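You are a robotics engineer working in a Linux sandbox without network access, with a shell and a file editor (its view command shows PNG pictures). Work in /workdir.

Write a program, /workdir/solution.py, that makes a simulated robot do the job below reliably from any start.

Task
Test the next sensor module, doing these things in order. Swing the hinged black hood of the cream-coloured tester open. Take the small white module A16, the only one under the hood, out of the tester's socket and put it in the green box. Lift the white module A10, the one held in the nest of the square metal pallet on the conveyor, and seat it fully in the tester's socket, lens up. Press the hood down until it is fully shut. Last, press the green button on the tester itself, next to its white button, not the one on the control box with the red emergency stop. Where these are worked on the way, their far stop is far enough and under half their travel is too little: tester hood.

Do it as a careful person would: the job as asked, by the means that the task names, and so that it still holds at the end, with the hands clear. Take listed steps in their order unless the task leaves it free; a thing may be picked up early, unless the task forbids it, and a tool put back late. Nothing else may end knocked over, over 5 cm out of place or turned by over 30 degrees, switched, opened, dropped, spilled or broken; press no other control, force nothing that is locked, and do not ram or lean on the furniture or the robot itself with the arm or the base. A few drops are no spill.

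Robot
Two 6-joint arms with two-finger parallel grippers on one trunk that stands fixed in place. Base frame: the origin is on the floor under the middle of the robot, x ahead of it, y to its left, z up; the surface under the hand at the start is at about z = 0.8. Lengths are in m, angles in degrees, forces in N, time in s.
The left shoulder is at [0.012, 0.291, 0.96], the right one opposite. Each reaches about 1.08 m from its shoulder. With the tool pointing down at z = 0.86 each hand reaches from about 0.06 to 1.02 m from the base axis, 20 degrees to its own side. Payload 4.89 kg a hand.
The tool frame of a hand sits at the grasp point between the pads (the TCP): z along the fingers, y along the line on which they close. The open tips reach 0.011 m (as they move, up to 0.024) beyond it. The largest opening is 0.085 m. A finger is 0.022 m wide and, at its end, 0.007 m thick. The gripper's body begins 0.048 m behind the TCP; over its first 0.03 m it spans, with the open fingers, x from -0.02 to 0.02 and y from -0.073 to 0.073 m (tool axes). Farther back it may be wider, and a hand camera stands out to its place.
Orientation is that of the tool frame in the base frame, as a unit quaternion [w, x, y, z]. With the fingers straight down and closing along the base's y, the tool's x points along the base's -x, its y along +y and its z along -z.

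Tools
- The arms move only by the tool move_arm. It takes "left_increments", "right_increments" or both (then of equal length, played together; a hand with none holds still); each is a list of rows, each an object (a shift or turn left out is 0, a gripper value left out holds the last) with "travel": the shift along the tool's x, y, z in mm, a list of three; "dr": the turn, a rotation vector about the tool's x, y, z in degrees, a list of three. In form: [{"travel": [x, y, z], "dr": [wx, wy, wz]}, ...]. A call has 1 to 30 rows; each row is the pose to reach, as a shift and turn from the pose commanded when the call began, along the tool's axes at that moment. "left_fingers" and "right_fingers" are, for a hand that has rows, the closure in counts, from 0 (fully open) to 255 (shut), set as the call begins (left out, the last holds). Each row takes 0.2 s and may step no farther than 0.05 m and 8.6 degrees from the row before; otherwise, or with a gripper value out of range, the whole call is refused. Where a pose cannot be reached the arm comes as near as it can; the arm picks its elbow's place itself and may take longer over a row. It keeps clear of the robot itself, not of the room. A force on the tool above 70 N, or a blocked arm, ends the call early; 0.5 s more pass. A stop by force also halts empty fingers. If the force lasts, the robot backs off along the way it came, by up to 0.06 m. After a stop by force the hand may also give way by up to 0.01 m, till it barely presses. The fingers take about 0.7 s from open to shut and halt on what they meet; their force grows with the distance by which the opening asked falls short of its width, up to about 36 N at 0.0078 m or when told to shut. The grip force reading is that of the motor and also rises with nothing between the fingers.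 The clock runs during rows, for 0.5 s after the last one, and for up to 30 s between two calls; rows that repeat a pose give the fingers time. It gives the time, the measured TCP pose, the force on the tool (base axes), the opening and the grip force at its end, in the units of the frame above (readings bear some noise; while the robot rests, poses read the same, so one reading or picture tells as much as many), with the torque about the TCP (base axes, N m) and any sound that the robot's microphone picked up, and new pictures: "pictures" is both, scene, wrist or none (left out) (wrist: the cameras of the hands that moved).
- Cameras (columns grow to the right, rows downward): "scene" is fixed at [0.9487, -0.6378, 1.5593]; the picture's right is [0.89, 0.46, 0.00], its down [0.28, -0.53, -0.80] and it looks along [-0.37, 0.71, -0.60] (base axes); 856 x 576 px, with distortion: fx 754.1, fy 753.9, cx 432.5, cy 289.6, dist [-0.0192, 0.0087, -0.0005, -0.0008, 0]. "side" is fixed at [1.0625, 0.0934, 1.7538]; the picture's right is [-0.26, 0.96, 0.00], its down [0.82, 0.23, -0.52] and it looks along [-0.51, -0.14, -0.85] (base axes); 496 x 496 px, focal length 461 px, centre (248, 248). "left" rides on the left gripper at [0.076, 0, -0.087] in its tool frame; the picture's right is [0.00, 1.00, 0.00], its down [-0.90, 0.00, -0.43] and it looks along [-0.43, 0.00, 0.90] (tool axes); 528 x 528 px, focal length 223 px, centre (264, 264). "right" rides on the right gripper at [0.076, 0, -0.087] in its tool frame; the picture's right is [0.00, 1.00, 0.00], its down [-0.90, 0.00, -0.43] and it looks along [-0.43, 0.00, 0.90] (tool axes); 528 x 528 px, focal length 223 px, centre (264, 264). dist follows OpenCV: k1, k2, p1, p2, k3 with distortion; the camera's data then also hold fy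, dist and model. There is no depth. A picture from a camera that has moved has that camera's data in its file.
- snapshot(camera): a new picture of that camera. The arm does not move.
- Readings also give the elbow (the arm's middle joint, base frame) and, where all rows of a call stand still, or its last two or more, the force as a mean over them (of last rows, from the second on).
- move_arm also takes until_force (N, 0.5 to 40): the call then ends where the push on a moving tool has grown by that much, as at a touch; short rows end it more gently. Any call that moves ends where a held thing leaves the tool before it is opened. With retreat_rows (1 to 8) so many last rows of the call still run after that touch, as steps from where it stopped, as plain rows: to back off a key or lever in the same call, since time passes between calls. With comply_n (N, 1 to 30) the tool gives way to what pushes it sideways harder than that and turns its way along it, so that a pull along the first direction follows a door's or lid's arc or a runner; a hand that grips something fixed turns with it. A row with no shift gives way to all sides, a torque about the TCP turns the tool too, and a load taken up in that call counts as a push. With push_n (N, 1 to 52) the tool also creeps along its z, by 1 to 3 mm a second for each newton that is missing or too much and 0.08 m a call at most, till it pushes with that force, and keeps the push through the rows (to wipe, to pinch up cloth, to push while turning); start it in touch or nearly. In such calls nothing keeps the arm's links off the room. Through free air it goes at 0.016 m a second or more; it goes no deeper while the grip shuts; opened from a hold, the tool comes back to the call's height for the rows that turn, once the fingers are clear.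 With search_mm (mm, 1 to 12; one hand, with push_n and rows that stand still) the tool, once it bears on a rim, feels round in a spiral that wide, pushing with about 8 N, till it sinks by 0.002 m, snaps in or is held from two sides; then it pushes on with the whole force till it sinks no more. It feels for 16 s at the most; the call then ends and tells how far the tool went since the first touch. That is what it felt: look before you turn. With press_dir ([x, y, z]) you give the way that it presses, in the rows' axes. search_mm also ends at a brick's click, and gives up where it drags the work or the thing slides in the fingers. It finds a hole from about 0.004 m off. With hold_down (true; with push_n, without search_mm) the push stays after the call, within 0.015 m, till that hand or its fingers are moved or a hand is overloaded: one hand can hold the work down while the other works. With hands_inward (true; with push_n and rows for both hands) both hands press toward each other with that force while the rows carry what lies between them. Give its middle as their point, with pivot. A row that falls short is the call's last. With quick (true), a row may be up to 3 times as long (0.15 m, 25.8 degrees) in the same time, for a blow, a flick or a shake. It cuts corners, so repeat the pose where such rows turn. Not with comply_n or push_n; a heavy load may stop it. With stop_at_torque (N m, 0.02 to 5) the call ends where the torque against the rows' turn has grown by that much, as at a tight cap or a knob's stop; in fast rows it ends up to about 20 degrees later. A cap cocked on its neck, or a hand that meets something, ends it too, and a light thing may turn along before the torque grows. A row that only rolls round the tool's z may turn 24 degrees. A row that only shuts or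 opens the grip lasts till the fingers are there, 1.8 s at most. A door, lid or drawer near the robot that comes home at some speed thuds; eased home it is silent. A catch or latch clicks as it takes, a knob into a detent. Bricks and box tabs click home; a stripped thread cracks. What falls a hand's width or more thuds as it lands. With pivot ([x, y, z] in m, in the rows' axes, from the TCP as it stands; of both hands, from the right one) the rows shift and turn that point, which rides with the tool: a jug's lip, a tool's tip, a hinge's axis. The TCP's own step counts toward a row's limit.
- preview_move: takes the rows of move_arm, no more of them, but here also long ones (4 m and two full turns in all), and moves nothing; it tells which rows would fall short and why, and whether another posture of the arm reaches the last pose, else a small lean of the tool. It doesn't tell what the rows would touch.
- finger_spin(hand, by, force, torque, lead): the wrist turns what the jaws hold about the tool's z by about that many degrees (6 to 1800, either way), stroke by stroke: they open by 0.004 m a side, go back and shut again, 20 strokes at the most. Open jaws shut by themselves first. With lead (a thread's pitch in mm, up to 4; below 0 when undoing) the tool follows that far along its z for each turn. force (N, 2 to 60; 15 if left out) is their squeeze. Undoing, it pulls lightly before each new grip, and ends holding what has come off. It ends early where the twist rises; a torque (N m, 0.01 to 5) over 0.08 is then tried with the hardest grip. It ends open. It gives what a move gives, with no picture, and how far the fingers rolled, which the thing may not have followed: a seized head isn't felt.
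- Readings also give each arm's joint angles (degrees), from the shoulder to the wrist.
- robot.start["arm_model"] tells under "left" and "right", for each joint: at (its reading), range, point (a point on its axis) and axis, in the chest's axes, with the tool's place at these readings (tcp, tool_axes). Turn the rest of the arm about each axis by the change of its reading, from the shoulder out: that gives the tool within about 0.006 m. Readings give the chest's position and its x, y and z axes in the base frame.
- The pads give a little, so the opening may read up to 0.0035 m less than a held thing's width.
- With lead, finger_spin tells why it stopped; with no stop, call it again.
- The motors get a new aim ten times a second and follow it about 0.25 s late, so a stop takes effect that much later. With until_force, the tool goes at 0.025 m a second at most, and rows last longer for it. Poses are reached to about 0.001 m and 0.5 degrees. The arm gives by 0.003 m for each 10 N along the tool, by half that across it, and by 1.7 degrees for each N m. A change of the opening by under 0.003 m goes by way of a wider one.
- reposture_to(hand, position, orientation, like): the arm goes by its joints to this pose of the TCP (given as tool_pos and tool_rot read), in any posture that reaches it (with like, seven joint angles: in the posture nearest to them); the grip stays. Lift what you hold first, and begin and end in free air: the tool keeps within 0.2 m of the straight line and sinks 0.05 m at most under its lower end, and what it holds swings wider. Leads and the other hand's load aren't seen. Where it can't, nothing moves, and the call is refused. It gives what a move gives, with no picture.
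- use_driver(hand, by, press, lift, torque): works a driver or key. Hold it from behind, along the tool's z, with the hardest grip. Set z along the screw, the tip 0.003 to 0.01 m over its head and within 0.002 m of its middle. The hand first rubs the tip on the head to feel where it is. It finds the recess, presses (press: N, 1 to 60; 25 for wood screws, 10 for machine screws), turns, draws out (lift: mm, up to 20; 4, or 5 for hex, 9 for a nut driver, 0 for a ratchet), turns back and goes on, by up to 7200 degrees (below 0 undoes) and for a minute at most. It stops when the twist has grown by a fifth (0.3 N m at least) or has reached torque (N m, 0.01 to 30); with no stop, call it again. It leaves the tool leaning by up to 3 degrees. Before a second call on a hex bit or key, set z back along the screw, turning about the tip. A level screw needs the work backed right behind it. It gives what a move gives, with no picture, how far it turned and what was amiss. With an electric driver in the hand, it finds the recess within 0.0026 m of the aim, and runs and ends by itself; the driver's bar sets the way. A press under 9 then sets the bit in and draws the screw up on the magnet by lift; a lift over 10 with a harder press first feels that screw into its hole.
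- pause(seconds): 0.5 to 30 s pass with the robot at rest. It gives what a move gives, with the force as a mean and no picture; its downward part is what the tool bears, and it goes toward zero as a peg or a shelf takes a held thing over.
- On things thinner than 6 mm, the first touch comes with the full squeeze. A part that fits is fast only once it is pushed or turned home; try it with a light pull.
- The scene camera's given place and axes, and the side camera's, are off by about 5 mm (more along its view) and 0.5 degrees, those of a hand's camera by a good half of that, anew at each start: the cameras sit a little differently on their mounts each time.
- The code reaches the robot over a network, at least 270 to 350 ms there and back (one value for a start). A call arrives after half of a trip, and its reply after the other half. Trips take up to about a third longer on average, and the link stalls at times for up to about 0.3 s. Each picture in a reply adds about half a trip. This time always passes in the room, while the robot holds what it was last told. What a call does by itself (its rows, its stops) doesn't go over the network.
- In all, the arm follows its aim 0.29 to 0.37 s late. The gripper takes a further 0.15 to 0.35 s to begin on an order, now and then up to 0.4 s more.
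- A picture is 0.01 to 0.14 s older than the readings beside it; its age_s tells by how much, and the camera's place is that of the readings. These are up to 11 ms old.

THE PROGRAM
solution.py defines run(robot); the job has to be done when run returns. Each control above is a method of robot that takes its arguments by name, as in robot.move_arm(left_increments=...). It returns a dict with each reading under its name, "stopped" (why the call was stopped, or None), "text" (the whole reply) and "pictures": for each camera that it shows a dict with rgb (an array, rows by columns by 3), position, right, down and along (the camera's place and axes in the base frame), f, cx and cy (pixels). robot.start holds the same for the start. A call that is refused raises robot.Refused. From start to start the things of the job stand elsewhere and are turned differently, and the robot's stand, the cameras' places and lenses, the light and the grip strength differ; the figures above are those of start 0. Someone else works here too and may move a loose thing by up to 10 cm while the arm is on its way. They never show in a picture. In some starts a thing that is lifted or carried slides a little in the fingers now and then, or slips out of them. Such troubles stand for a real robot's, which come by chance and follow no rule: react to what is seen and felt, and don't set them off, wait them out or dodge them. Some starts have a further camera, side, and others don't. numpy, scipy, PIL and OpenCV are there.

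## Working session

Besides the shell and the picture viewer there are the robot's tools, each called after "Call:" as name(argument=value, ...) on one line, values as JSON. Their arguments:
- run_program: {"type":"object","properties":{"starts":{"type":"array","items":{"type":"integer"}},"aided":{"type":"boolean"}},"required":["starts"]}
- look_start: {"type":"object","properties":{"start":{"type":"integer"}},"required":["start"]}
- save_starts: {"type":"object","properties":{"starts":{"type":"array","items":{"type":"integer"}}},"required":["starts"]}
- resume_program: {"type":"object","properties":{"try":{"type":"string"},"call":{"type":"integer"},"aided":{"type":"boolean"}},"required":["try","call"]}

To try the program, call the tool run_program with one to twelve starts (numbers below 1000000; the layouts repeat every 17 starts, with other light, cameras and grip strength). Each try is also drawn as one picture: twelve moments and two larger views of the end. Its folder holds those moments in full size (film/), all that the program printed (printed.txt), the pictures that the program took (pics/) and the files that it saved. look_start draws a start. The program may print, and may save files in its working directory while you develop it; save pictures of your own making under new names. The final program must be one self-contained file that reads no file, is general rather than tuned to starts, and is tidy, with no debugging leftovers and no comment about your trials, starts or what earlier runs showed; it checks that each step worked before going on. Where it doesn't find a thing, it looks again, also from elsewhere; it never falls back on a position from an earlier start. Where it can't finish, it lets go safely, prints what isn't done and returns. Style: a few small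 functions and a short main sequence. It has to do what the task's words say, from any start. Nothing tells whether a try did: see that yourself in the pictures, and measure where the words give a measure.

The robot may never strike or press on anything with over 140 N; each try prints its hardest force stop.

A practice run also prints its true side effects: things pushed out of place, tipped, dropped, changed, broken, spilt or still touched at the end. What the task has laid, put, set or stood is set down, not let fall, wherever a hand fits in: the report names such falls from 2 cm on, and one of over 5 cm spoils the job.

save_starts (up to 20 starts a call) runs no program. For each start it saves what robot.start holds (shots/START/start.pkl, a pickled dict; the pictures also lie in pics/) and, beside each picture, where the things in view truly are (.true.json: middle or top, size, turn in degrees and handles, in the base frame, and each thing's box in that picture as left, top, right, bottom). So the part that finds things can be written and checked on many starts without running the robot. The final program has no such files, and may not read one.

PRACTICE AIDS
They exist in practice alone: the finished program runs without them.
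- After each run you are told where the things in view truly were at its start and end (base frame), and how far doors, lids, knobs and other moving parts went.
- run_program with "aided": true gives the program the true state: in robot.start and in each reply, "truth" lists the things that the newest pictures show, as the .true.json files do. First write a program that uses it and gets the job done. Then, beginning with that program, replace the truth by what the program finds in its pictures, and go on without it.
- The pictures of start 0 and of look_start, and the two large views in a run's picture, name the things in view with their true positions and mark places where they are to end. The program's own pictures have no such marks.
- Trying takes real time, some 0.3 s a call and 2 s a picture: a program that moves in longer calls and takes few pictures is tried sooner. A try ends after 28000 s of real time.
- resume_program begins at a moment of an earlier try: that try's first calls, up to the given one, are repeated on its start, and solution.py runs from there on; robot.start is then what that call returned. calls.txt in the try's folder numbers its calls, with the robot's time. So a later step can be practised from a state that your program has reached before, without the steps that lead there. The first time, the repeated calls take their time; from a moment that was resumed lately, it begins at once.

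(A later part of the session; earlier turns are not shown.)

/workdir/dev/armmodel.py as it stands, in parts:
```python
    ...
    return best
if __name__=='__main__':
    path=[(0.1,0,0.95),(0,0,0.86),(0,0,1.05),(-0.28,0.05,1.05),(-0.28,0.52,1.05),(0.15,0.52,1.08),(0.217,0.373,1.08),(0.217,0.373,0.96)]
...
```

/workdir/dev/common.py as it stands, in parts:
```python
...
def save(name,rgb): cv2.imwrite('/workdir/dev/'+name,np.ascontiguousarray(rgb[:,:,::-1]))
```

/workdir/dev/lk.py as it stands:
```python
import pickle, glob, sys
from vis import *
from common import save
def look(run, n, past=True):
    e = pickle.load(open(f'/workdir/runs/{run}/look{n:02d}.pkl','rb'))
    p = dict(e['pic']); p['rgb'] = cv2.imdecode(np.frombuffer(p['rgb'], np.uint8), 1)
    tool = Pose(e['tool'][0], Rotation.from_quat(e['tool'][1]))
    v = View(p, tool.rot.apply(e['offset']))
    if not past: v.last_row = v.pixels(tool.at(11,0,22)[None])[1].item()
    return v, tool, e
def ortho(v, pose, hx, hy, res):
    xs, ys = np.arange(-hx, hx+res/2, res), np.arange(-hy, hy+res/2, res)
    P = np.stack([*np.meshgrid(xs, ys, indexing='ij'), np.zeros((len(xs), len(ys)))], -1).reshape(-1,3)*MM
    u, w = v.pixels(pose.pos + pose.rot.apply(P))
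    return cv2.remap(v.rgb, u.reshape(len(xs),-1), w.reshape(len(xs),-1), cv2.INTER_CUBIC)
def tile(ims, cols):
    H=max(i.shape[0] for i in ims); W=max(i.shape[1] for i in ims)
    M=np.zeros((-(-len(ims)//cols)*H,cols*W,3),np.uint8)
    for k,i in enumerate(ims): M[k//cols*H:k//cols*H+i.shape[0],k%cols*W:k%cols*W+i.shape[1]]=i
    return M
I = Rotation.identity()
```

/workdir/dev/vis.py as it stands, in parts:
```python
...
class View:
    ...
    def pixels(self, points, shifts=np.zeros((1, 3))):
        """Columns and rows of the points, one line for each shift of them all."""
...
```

Call:
run_program(starts=[2,4,5,6,8,9,11,15], aided=true)

```text
start 2: the program ran to its end; ended at 464 s after 229 calls; force stops 0; side effects: none; picture: runs/010_start2/film.png
truly, at the start (base frame, m): tester hood middle [0.618, -0.055, 0.868], turned to -0.0 degrees (shut 0.0, open 105.0); green pass box middle [0.234, 0.016, 0.817], turned -20.0 degrees; sensor module middle [0.839, 0.318, 0.963], turned -90.0 degrees; tester socket top [0.622, -0.055, 0.844], turned -90.0 degrees; test button middle [0.492, -0.105, 0.843], slid to -0.0 (shut 0.0, open 0.003); main switch middle [0.6, -0.322, 0.862], turned to 90.0 degrees (shut 0.0, open 90.0); emergency stop button middle [0.51, -0.322, 0.881], slid to 0.0 (shut 0.0, open 0.007); feed button middle [0.494, -0.255, 0.855], slid to -0.0 (shut 0.0, open 0.003); nest switch middle [0.545, -0.2, 0.861], turned to 0.0 degrees (shut 0.0, open 90.0); return button middle [0.494, -0.202, 0.855], slid to -0.0 (shut 0.0, open 0.003); sensor module middle [0.517, 0.181, 0.819], turned -88.0 degrees; red reject box middle [0.534, -0.525, 0.817], turned -93.0 degrees; sensor module middle [0.518, 0.127,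 0.819], turned -88.0 degrees; sensor module middle [0.571, 0.183, 0.819], turned -88.0 degrees; sensor module middle [0.519, 0.073, 0.819], turned -88.0 degrees; trim dial middle [0.5, -0.018, 0.849], turned to 0.0 degrees (shut -90.0, open 90.0)
truly, at the end (base frame, m): tester hood middle [0.696, -0.055, 0.879], turned to 105.0 degrees (shut 0.0, open 105.0); sensor module middle [0.563, -0.027, 0.854], turned 17.0 degrees; green pass box middle [0.234, 0.016, 0.817], turned -20.0 degrees; sensor module middle [0.839, 0.318, 0.963], turned -90.0 degrees; tester socket top [0.622, -0.055, 0.844], turned -90.0 degrees; test button middle [0.492, -0.105, 0.843], slid to -0.0 (shut 0.0, open 0.003); trim dial middle [0.5, -0.018, 0.849], turned to 0.0 degrees (shut -90.0, open 90.0); store button middle [0.492, -0.072, 0.843], slid to -0.0 (shut 0.0, open 0.003); sensor module middle [0.523, 0.076, 0.819], turned -86.0 degrees; nest switch middle [0.545, -0.2, 0.861], turned to 0.0 degrees (shut 0.0, open 90.0); black module tray middle [0.548, 0.132, 0.807], turned -87.0 degrees; sensor module middle [0.521, 0.13, 0.819], turned -88.0 degrees; return button middle [0.494, -0.202, 0.855], slid to -0.0 (shut 0.0, open 0.003); sensor module middle [0.573, 0.187, 0.819], turned -87.0 degrees; sensor module middle [0.519, 0.184, 0.819], turned -87.0 degrees; feed button middle [0.494, -0.255, 0.855], slid to -0.0 (shut 0.0, open 0.003)
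truly, parts that move: tester hood turns from 0 (shut) to 105 (open) degrees: -0 at the start, -0 to 105 on the way, 105 at the end; test button slides from 0 (shut) to 3 (open) mm: -0 at the start, -0 to -0 on the way, -0 at the end; main switch turns from 0 (shut) to 90 (open) degrees: 90 at the start, 90 to 90 on the way, 90 at the end; emergency stop button slides from 0 (shut) to 7 (open) mm: 0 at the start, 0 to 0 on the way, 0 at the end; feed button slides from 0 (shut) to 3 (open) mm: -0 at the start, -0 to -0 on the way, -0 at the end; nest switch turns from 0 (shut) to 90 (open) degrees: 0 at the start, 0 to 0 on the way, 0 at the end; return button slides from 0 (shut) to 3 (open) mm: -0 at the start, -0 to -0 on the way, -0 at the end; trim dial turns from -90 (shut) to 90 (open) degrees: 0 at the start, 0 to 0 on the way, 0 at the end

start 4: the program ran to its end; ended at 256 s after 124 calls; force stops 0; side effects: none; picture: runs/010_start4/film.png
truly, at the start (base frame, m): tester hood middle [0.668, -0.105, 0.868], turned to -0.0 degrees (shut 0.0, open 105.0); green pass box middle [0.294, -0.023, 0.817], turned -51.0 degrees; sensor module middle [0.889, 0.268, 0.963], turned -90.0 degrees; tester socket top [0.672, -0.105, 0.844], turned -90.0 degrees; test button middle [0.542, -0.155, 0.843], slid to -0.0 (shut 0.0, open 0.003); emergency stop button middle [0.56, -0.372, 0.881], slid to 0.0 (shut 0.0, open 0.007); feed button middle [0.544, -0.305, 0.855], slid to -0.0 (shut 0.0, open 0.003); main switch middle [0.65, -0.372, 0.862], turned to 90.0 degrees (shut 0.0, open 90.0); nest switch middle [0.595, -0.25, 0.861], turned to 0.0 degrees (shut 0.0, open 90.0); return button middle [0.544, -0.252, 0.855], slid to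 -0.0 (shut 0.0, open 0.003); sensor module middle [0.567, 0.131, 0.819], turned -88.0 degrees; sensor module middle [0.568, 0.077, 0.819], turned -88.0 degrees; trim dial middle [0.55, -0.068, 0.849], turned to 0.0 degrees (shut -90.0, open 90.0); sensor module middle [0.569, 0.023, 0.819], turned -88.0 degrees; black module tray middle [0.595, 0.078, 0.807], turned -88.0 degrees; sensor module middle [0.621, 0.133, 0.819], turned -88.0 degrees
truly, at the end (base frame, m): tester hood middle [0.746, -0.105, 0.879], turned to 105.0 degrees (shut 0.0, open 105.0); sensor module middle [0.432, 0.072, 0.811], turned 42.0 degrees; green pass box middle [0.294, -0.023, 0.817], turned -51.0 degrees; sensor module middle [0.889, 0.268, 0.963], turned -90.0 degrees; tester socket top [0.672, -0.105, 0.844], turned -90.0 degrees; test button middle [0.542, -0.155, 0.843], slid to -0.0 (shut 0.0, open 0.003); sensor module middle [0.567, 0.131, 0.819], turned -88.0 degrees; sensor module middle [0.568, 0.077, 0.819], turned -88.0 degrees; sensor module middle [0.569, 0.023, 0.819], turned -88.0 degrees; black module tray middle [0.595, 0.078, 0.807], turned -88.0 degrees; trim dial middle [0.55, -0.068, 0.849], turned to -0.6 degrees (shut -90.0, open 90.0); sensor module middle [0.621, 0.133, 0.819], turned -88.0 degrees; store button middle [0.542, -0.122, 0.843], slid to -0.0 (shut 0.0, open 0.003); lens sleeve middle [0.552, 0.556, 0.815], turned -90.0 degrees; blue module tray middle [0.59, 0.415, 0.807], turned -93.0 degrees; sensor module middle [0.617, 0.414, 0.819], turned -93.0 degrees
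truly, parts that move: tester hood turns from 0 (shut) to 105 (open) degrees: -0 at the start, -0 to 105 on the way, 105 at the end; test button slides from 0 (shut) to 3 (open) mm: -0 at the start, -0 to -0 on the way, -0 at the end; emergency stop button slides from 0 (shut) to 7 (open) mm: 0 at the start, 0 to 0 on the way, 0 at the end; feed button slides from 0 (shut) to 3 (open) mm: -0 at the start, -0 to -0 on the way, -0 at the end; main switch turns from 0 (shut) to 90 (open) degrees: 90 at the start, 90 to 90 on the way, 90 at the end; nest switch turns from 0 (shut) to 90 (open) degrees: 0 at the start, 0 to 0 on the way, 0 at the end; return button slides from 0 (shut) to 3 (open) mm: -0 at the start, -0 to -0 on the way, -0 at the end; trim dial turns from -90 (shut) to 90 (open) degrees: 0 at the start, -0.6 to 0 on the way, -0.6 at the end

start 5: the program ran to its end; ended at 161 s after 74 calls; force stops 0; side effects: none; picture: runs/010_start5/film.png
truly, at the start (base frame, m): tester hood middle [0.668, -0.005, 0.868], turned to -0.0 degrees (shut 0.0, open 105.0); green pass box middle [0.326, -0.032, 0.817], turned 139.0 degrees; sensor module middle [0.889, 0.368, 0.963], turned -90.0 degrees; tester socket top [0.672, -0.005, 0.844], turned -90.0 degrees; test button middle [0.542, -0.055, 0.843], slid to -0.0 (shut 0.0, open 0.003); emergency stop button middle [0.56, -0.272, 0.881], slid to 0.0 (shut 0.0, open 0.007); feed button middle [0.544, -0.205, 0.855], slid to -0.0 (shut 0.0, open 0.003); return button middle [0.544, -0.152, 0.855], slid to -0.0 (shut 0.0, open 0.003); nest switch middle [0.595, -0.15, 0.861], turned to 0.0 degrees (shut 0.0, open 90.0); sensor module middle [0.567, 0.231, 0.819], turned -89.0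 degrees; sensor module middle [0.568, 0.177, 0.819], turned -89.0 degrees; main switch middle [0.65, -0.272, 0.862], turned to 90.0 degrees (shut 0.0, open 90.0); sensor module middle [0.621, 0.233, 0.819], turned -89.0 degrees; trim dial middle [0.55, 0.032, 0.849], turned to 0.0 degrees (shut -90.0, open 90.0); sensor module middle [0.569, 0.123, 0.819], turned -89.0 degrees; black module tray middle [0.595, 0.178, 0.807], turned -89.0 degrees
truly, at the end (base frame, m): tester hood middle [0.746, -0.005, 0.879], turned to 105.0 degrees (shut 0.0, open 105.0); sensor module middle [0.612, 0.113, 0.816], turned -92.0 degrees; green pass box middle [0.326, -0.032, 0.817], turned 139.0 degrees; sensor module middle [0.889, 0.368, 0.963], turned -90.0 degrees; tester socket top [0.672, -0.005, 0.844], turned -90.0 degrees; test button middle [0.542, -0.055, 0.843], slid to -0.0 (shut 0.0, open 0.003); sensor module middle [0.571, 0.127, 0.819], turned -88.0 degrees; sensor module middle [0.57, 0.181, 0.819], turned -89.0 degrees; black module tray middle [0.596, 0.182, 0.807], turned -89.0 degrees; trim dial middle [0.55, 0.032, 0.849], turned to 0.0 degrees (shut -90.0, open 90.0); sensor module middle [0.622, 0.237, 0.819], turned -89.0 degrees; sensor module middle [0.568, 0.235, 0.819], turned -89.0 degrees; store button middle [0.542, -0.022, 0.843], slid to -0.0 (shut 0.0, open 0.003); nest switch middle [0.595, -0.15, 0.861], turned to 0.0 degrees (shut 0.0, open 90.0); return button middle [0.544, -0.152, 0.855], slid to -0.0 (shut 0.0, open 0.003); feed button middle [0.544, -0.205, 0.855], slid to -0.0 (shut 0.0, open 0.003)
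truly, parts that move: tester hood turns from 0 (shut) to 105 (open) degrees: -0 at the start, -0 to 105 on the way, 105 at the end; test button slides from 0 (shut) to 3 (open) mm: -0 at the start, -0 to -0 on the way, -0 at the end; emergency stop button slides from 0 (shut) to 7 (open) mm: 0 at the start, 0 to 0 on the way, 0 at the end; feed button slides from 0 (shut) to 3 (open) mm: -0 at the start, -0 to -0 on the way, -0 at the end; return button slides from 0 (shut) to 3 (open) mm: -0 at the start, -0 to -0 on the way, -0 at the end; nest switch turns from 0 (shut) to 90 (open) degrees: 0 at the start, 0 to 0 on the way, 0 at the end; main switch turns from 0 (shut) to 90 (open) degrees: 90 at the start, 90 to 90 on the way, 90 at the end; trim dial turns from -90 (shut) to 90 (open) degrees: 0 at the start, 0 to 0 on the way, 0 at the end

start 6: the program ran to its end; ended at 203 s after 99 calls; force stops 0; side effects: none; picture: runs/010_start6/film.png
truly, at the start (base frame, m): tester hood middle [0.668, -0.105, 0.868], turned to -0.0 degrees (shut 0.0, open 105.0); green pass box middle [0.349, -0.093, 0.817], turned 64.0 degrees; sensor module middle [0.889, 0.268, 0.963], turned -90.0 degrees; tester socket top [0.672, -0.105, 0.844], turned -90.0 degrees; test button middle [0.542, -0.155, 0.843], slid to -0.0 (shut 0.0, open 0.003); emergency stop button middle [0.56, -0.372, 0.881], slid to 0.0 (shut 0.0, open 0.007); feed button middle [0.544, -0.305, 0.855], slid to -0.0 (shut 0.0, open 0.003); return button middle [0.544, -0.252, 0.855], slid to -0.0 (shut 0.0, open 0.003); nest switch middle [0.595, -0.25, 0.861], turned to 0.0 degrees (shut 0.0, open 90.0); main switch middle [0.65, -0.372, 0.862], turned to 90.0 degrees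 (shut 0.0, open 90.0); store button middle [0.542, -0.122, 0.843], slid to -0.0 (shut 0.0, open 0.003); trim dial middle [0.55, -0.068, 0.849], turned to 0.0 degrees (shut -90.0, open 90.0); sensor module middle [0.567, 0.131, 0.819], turned -88.0 degrees; sensor module middle [0.568, 0.077, 0.819], turned -88.0 degrees; sensor module middle [0.621, 0.133, 0.819], turned -88.0 degrees; sensor module middle [0.569, 0.023, 0.819], turned -88.0 degrees
truly, at the end (base frame, m): tester hood middle [0.746, -0.105, 0.879], turned to 105.0 degrees (shut 0.0, open 105.0); sensor module middle [0.439, 0.069, 0.81], turned 0.0 degrees; green pass box middle [0.349, -0.093, 0.817], turned 64.0 degrees; sensor module middle [0.889, 0.268, 0.963], turned -90.0 degrees; tester socket top [0.672, -0.105, 0.844], turned -90.0 degrees; test button middle [0.542, -0.155, 0.843], slid to -0.0 (shut 0.0, open 0.003); sensor module middle [0.568, 0.077, 0.819], turned -88.0 degrees; sensor module middle [0.569, 0.023, 0.819], turned -88.0 degrees; sensor module middle [0.567, 0.131, 0.819], turned -88.0 degrees; black module tray middle [0.595, 0.078, 0.807], turned -88.0 degrees; trim dial middle [0.55, -0.068, 0.849], turned to 0.0 degrees (shut -90.0, open 90.0); sensor module middle [0.621, 0.133, 0.819], turned -88.0 degrees; store button middle [0.542, -0.122, 0.843], slid to -0.0 (shut 0.0, open 0.003); return button middle [0.544, -0.252, 0.855], slid to -0.0 (shut 0.0, open 0.003); lens sleeve middle [0.552, 0.556, 0.815], turned -90.0 degrees; nest switch middle [0.595, -0.25, 0.861], turned to 0.0 degrees (shut 0.0, open 90.0)
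truly, parts that move: tester hood turns from 0 (shut) to 105 (open) degrees: -0 at the start, -0 to 105 on the way, 105 at the end; test button slides from 0 (shut) to 3 (open) mm: -0 at the start, -0 to -0 on the way, -0 at the end; emergency stop button slides from 0 (shut) to 7 (open) mm: 0 at the start, 0 to 0 on the way, 0 at the end; feed button slides from 0 (shut) to 3 (open) mm: -0 at the start, -0 to -0 on the way, -0 at the end; return button slides from 0 (shut) to 3 (open) mm: -0 at the start, -0 to -0 on the way, -0 at the end; nest switch turns from 0 (shut) to 90 (open) degrees: 0 at the start, 0 to 0 on the way, 0 at the end; main switch turns from 0 (shut) to 90 (open) degrees: 90 at the start, 90 to 90 on the way, 90 at the end; store button slides from 0 (shut) to 3 (open) mm: -0 at the start, -0 to -0 on the way, -0 at the end

start 8: the program ran to its end; ended at 163 s after 75 calls; force stops 0; side effects: none; picture: runs/010_start8/film.png
truly, at the start (base frame, m): tester hood middle [0.618, -0.005, 0.868], turned to -0.0 degrees (shut 0.0, open 105.0); green pass box middle [0.242, 0.018, 0.817], turned -86.0 degrees; sensor module middle [0.839, 0.368, 0.963], turned -90.0 degrees; tester socket top [0.622, -0.005, 0.844], turned -90.0 degrees; test button middle [0.492, -0.055, 0.843], slid to -0.0 (shut 0.0, open 0.003); emergency stop button middle [0.51, -0.272, 0.881], slid to 0.0 (shut 0.0, open 0.007); nest switch middle [0.545, -0.15, 0.861], turned to 0.0 degrees (shut 0.0, open 90.0); feed button middle [0.494, -0.205, 0.855], slid to -0.0 (shut 0.0, open 0.003); return button middle [0.494, -0.152, 0.855], slid to -0.0 (shut 0.0, open 0.003); main switch middle [0.6, -0.272, 0.862], turned to 90.0 degrees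 (shut 0.0, open 90.0); store button middle [0.492, -0.022, 0.843], slid to -0.0 (shut 0.0, open 0.003); sensor module middle [0.517, 0.231, 0.819], turned -89.0 degrees; sensor module middle [0.518, 0.177, 0.819], turned -89.0 degrees; trim dial middle [0.5, 0.032, 0.849], turned to 0.0 degrees (shut -90.0, open 90.0); sensor module middle [0.519, 0.123, 0.819], turned -89.0 degrees; sensor module middle [0.571, 0.233, 0.819], turned -89.0 degrees
truly, at the end (base frame, m): tester hood middle [0.696, -0.005, 0.879], turned to 105.0 degrees (shut 0.0, open 105.0); sensor module middle [0.23, 0.014, 0.815], turned 88.0 degrees; green pass box middle [0.241, 0.004, 0.817], turned -87.0 degrees; sensor module middle [0.839, 0.368, 0.963], turned -90.0 degrees; tester socket top [0.622, -0.005, 0.844], turned -90.0 degrees; test button middle [0.492, -0.055, 0.843], slid to -0.0 (shut 0.0, open 0.003); store button middle [0.492, -0.022, 0.843], slid to -0.0 (shut 0.0, open 0.003); trim dial middle [0.5, 0.032, 0.849], turned to 0.0 degrees (shut -90.0, open 90.0); sensor module middle [0.519, 0.123, 0.819], turned -89.0 degrees; return button middle [0.494, -0.152, 0.855], slid to -0.0 (shut 0.0, open 0.003); sensor module middle [0.518, 0.177, 0.819], turned -89.0 degrees; feed button middle [0.494, -0.205, 0.855], slid to -0.0 (shut 0.0, open 0.003); lens sleeve middle [0.502, 0.656, 0.815], turned -90.0 degrees; blue module tray middle [0.54, 0.515, 0.807], turned -93.0 degrees; sensor module middle [0.517, 0.231, 0.819], turned -89.0 degrees; black module tray middle [0.545, 0.178, 0.807], turned -89.0 degrees
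truly, parts that move: tester hood turns from 0 (shut) to 105 (open) degrees: -0 at the start, -0 to 105 on the way, 105 at the end; test button slides from 0 (shut) to 3 (open) mm: -0 at the start, -0 to -0 on the way, -0 at the end; emergency stop button slides from 0 (shut) to 7 (open) mm: 0 at the start, 0 to 0 on the way, 0 at the end; nest switch turns from 0 (shut) to 90 (open) degrees: 0 at the start, 0 to 0 on the way, 0 at the end; feed button slides from 0 (shut) to 3 (open) mm: -0 at the start, -0 to -0 on the way, -0 at the end; return button slides from 0 (shut) to 3 (open) mm: -0 at the start, -0 to -0 on the way, -0 at the end; main switch turns from 0 (shut) to 90 (open) degrees: 90 at the start, 90 to 90 on the way, 90 at the end; store button slides from 0 (shut) to 3 (open) mm: -0 at the start, -0 to -0 on the way, -0 at the end

start 9: the program ran to its end; ended at 117 s after 51 calls; force stops 0; side effects: none; picture: runs/010_start9/film.png
truly, at the start (base frame, m): tester hood middle [0.618, -0.055, 0.868], turned to -0.0 degrees (shut 0.0, open 105.0); green pass box middle [0.345, 0.027, 0.817], turned -68.0 degrees; sensor module middle [0.839, 0.318, 0.963], turned -90.0 degrees; tester socket top [0.622, -0.055, 0.844], turned -90.0 degrees; test button middle [0.492, -0.105, 0.843], slid to -0.0 (shut 0.0, open 0.003); nest switch middle [0.545, -0.2, 0.861], turned to 0.0 degrees (shut 0.0, open 90.0); return button middle [0.494, -0.202, 0.855], slid to -0.0 (shut 0.0, open 0.003); emergency stop button middle [0.51, -0.322, 0.881], slid to 0.0 (shut 0.0, open 0.007); feed button middle [0.494, -0.255, 0.855], slid to -0.0 (shut 0.0, open 0.003); main switch middle [0.6, -0.322, 0.862], turned to 90.0 degrees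 (shut 0.0, open 90.0); store button middle [0.492, -0.072, 0.843], slid to -0.0 (shut 0.0, open 0.003); trim dial middle [0.5, -0.018, 0.849], turned to 0.0 degrees (shut -90.0, open 90.0); sensor module middle [0.517, 0.181, 0.819], turned -89.0 degrees; sensor module middle [0.518, 0.127, 0.819], turned -89.0 degrees; sensor module middle [0.519, 0.073, 0.819], turned -89.0 degrees; sensor module middle [0.571, 0.183, 0.819], turned -89.0 degrees
truly, at the end (base frame, m): tester hood middle [0.696, -0.055, 0.879], turned to 105.0 degrees (shut 0.0, open 105.0); sensor module middle [0.415, 0.121, 0.814], turned -132.0 degrees; green pass box middle [0.345, 0.027, 0.817], turned -68.0 degrees; sensor module middle [0.839, 0.318, 0.963], turned -90.0 degrees; tester socket top [0.622, -0.055, 0.844], turned -90.0 degrees; test button middle [0.492, -0.105, 0.843], slid to -0.0 (shut 0.0, open 0.003); sensor module middle [0.517, 0.181, 0.819], turned -89.0 degrees; sensor module middle [0.518, 0.127, 0.819], turned -89.0 degrees; sensor module middle [0.519, 0.073, 0.819], turned -89.0 degrees; black module tray middle [0.545, 0.128, 0.807], turned -89.0 degrees; trim dial middle [0.5, -0.018, 0.849], turned to 0.0 degrees (shut -90.0, open 90.0); sensor module middle [0.571, 0.183, 0.819], turned -89.0 degrees; store button middle [0.492, -0.072, 0.843], slid to -0.0 (shut 0.0, open 0.003); lens sleeve middle [0.502, 0.606, 0.815], turned -90.0 degrees; blue module tray middle [0.54, 0.465, 0.807], turned -93.0 degrees; sensor module middle [0.567, 0.463, 0.819], turned -93.0 degrees
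truly, parts that move: tester hood turns from 0 (shut) to 105 (open) degrees: -0 at the start, -0 to 105 on the way, 105 at the end; test button slides from 0 (shut) to 3 (open) mm: -0 at the start, -0 to -0 on the way, -0 at the end; nest switch turns from 0 (shut) to 90 (open) degrees: 0 at the start, 0 to 0 on the way, 0 at the end; return button slides from 0 (shut) to 3 (open) mm: -0 at the start, -0 to -0 on the way, -0 at the end; emergency stop button slides from 0 (shut) to 7 (open) mm: 0 at the start, 0 to 0 on the way, 0 at the end; feed button slides from 0 (shut) to 3 (open) mm: -0 at the start, -0 to -0 on the way, -0 at the end; main switch turns from 0 (shut) to 90 (open) degrees: 90 at the start, 90 to 90 on the way, 90 at the end; store button slides from 0 (shut) to 3 (open) mm: -0 at the start, -0 to -0 on the way, -0 at the end

start 11: the program ran to its end; ended at 360 s after 170 calls; force stops 0; side effects: none; picture: runs/010_start11/film.png
truly, at the start (base frame, m): tester hood middle [0.618, -0.055, 0.868], turned to -0.0 degrees (shut 0.0, open 105.0); green pass box middle [0.26, -0.022, 0.817], turned -171.0 degrees; sensor module middle [0.839, 0.318, 0.963], turned -90.0 degrees; tester socket top [0.622, -0.055, 0.844], turned -90.0 degrees; test button middle [0.492, -0.105, 0.843], slid to -0.0 (shut 0.0, open 0.003); emergency stop button middle [0.51, -0.322, 0.881], slid to 0.0 (shut 0.0, open 0.007); feed button middle [0.494, -0.255, 0.855], slid to -0.0 (shut 0.0, open 0.003); nest switch middle [0.545, -0.2, 0.861], turned to 0.0 degrees (shut 0.0, open 90.0); return button middle [0.494, -0.202, 0.855], slid to -0.0 (shut 0.0, open 0.003); main switch middle [0.6, -0.322, 0.862], turned to 90.0 degrees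 (shut 0.0, open 90.0); sensor module middle [0.517, 0.181, 0.819], turned -89.0 degrees; sensor module middle [0.518, 0.127, 0.819], turned -89.0 degrees; store button middle [0.492, -0.072, 0.843], slid to -0.0 (shut 0.0, open 0.003); sensor module middle [0.519, 0.073, 0.819], turned -89.0 degrees; sensor module middle [0.571, 0.183, 0.819], turned -89.0 degrees; trim dial middle [0.5, -0.018, 0.849], turned to 0.0 degrees (shut -90.0, open 90.0)
truly, at the end (base frame, m): tester hood middle [0.696, -0.055, 0.879], turned to 105.0 degrees (shut 0.0, open 105.0); sensor module middle [0.26, -0.036, 0.815], turned -9.0 degrees; green pass box middle [0.273, -0.024, 0.817], turned -172.0 degrees; sensor module middle [0.839, 0.318, 0.963], turned -90.0 degrees; tester socket top [0.622, -0.055, 0.844], turned -90.0 degrees; test button middle [0.492, -0.105, 0.843], slid to -0.0 (shut 0.0, open 0.003); store button middle [0.492, -0.072, 0.843], slid to -0.0 (shut 0.0, open 0.003); trim dial middle [0.5, -0.018, 0.849], turned to 0.0 degrees (shut -90.0, open 90.0); return button middle [0.494, -0.202, 0.855], slid to -0.0 (shut 0.0, open 0.003); sensor module middle [0.519, 0.073, 0.819], turned -89.0 degrees; sensor module middle [0.518, 0.127, 0.819], turned -89.0 degrees; feed button middle [0.494, -0.255, 0.855], slid to -0.0 (shut 0.0, open 0.003); nest switch middle [0.545, -0.2, 0.861], turned to 0.0 degrees (shut 0.0, open 90.0); lens sleeve middle [0.502, 0.606, 0.815], turned -90.0 degrees; black module tray middle [0.545, 0.128, 0.807], turned -89.0 degrees; blue module tray middle [0.54, 0.465, 0.807], turned -93.0 degrees
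truly, parts that move: tester hood turns from 0 (shut) to 105 (open) degrees: -0 at the start, -0 to 105 on the way, 105 at the end; test button slides from 0 (shut) to 3 (open) mm: -0 at the start, -0 to -0 on the way, -0 at the end; emergency stop button slides from 0 (shut) to 7 (open) mm: 0 at the start, 0 to 0 on the way, 0 at the end; feed button slides from 0 (shut) to 3 (open) mm: -0 at the start, -0 to -0 on the way, -0 at the end; nest switch turns from 0 (shut) to 90 (open) degrees: 0 at the start, 0 to 0 on the way, 0 at the end; return button slides from 0 (shut) to 3 (open) mm: -0 at the start, -0 to -0 on the way, -0 at the end; main switch turns from 0 (shut) to 90 (open) degrees: 90 at the start, 90 to 90 on the way, 90 at the end; store button slides from 0 (shut) to 3 (open) mm: -0 at the start, -0 to -0 on the way, -0 at the end

start 15: the program ran to its end; ended at 166 s after 76 calls; force stops 0; side effects: none; picture: runs/010_start15/film.png
truly, at the start (base frame, m): tester hood middle [0.618, -0.055, 0.868], turned to -0.0 degrees (shut 0.0, open 105.0); green pass box middle [0.346, 0.009, 0.817], turned -99.0 degrees; sensor module middle [0.839, 0.318, 0.963], turned -90.0 degrees; tester socket top [0.622, -0.055, 0.844], turned -90.0 degrees; test button middle [0.492, -0.105, 0.843], slid to -0.0 (shut 0.0, open 0.003); emergency stop button middle [0.51, -0.322, 0.881], slid to 0.0 (shut 0.0, open 0.007); feed button middle [0.494, -0.255, 0.855], slid to -0.0 (shut 0.0, open 0.003); nest switch middle [0.545, -0.2, 0.861], turned to 0.0 degrees (shut 0.0, open 90.0); return button middle [0.494, -0.202, 0.855], slid to -0.0 (shut 0.0, open 0.003); sensor module middle [0.518, 0.127, 0.819], turned -89.0 degrees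; sensor module middle [0.517, 0.181, 0.819], turned -89.0 degrees; main switch middle [0.6, -0.322, 0.862], turned to 90.0 degrees (shut 0.0, open 90.0); trim dial middle [0.5, -0.018, 0.849], turned to 0.0 degrees (shut -90.0, open 90.0); sensor module middle [0.519, 0.073, 0.819], turned -89.0 degrees; sensor module middle [0.571, 0.183, 0.819], turned -89.0 degrees; black module tray middle [0.545, 0.128, 0.807], turned -89.0 degrees
truly, at the end (base frame, m): tester hood middle [0.696, -0.055, 0.879], turned to 105.0 degrees (shut 0.0, open 105.0); sensor module middle [0.412, 0.157, 0.81], turned -92.0 degrees; green pass box middle [0.346, 0.009, 0.817], turned -99.0 degrees; sensor module middle [0.839, 0.318, 0.963], turned -90.0 degrees; tester socket top [0.622, -0.055, 0.844], turned -90.0 degrees; test button middle [0.492, -0.105, 0.843], slid to -0.0 (shut 0.0, open 0.003); sensor module middle [0.517, 0.181, 0.819], turned -89.0 degrees; sensor module middle [0.518, 0.127, 0.819], turned -89.0 degrees; sensor module middle [0.519, 0.073, 0.819], turned -89.0 degrees; black module tray middle [0.545, 0.128, 0.807], turned -89.0 degrees; sensor module middle [0.571, 0.183, 0.819], turned -89.0 degrees; trim dial middle [0.5, -0.018, 0.849], turned to 0.0 degrees (shut -90.0, open 90.0); store button middle [0.492, -0.072, 0.843], slid to -0.0 (shut 0.0, open 0.003); blue module tray middle [0.54, 0.465, 0.807], turned -93.0 degrees; sensor module middle [0.567, 0.463, 0.819], turned -93.0 degrees; lens sleeve middle [0.502, 0.606, 0.815], turned -90.0 degrees
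truly, parts that move: tester hood turns from 0 (shut) to 105 (open) degrees: -0 at the start, -0 to 105 on the way, 105 at the end; test button slides from 0 (shut) to 3 (open) mm: -0 at the start, -0 to -0 on the way, -0 at the end; emergency stop button slides from 0 (shut) to 7 (open) mm: 0 at the start, 0 to 0 on the way, 0 at the end; feed button slides from 0 (shut) to 3 (open) mm: -0 at the start, -0 to -0 on the way, -0 at the end; nest switch turns from 0 (shut) to 90 (open) degrees: 0 at the start, 0 to 0 on the way, 0 at the end; return button slides from 0 (shut) to 3 (open) mm: -0 at the start, -0 to -0 on the way, -0 at the end; main switch turns from 0 (shut) to 90 (open) degrees: 90 at the start, 90 to 90 on the way, 90 at the end; trim dial turns from -90 (shut) to 90 (open) degrees: 0 at the start, 0 to 0 on the way, 0 at the end
```

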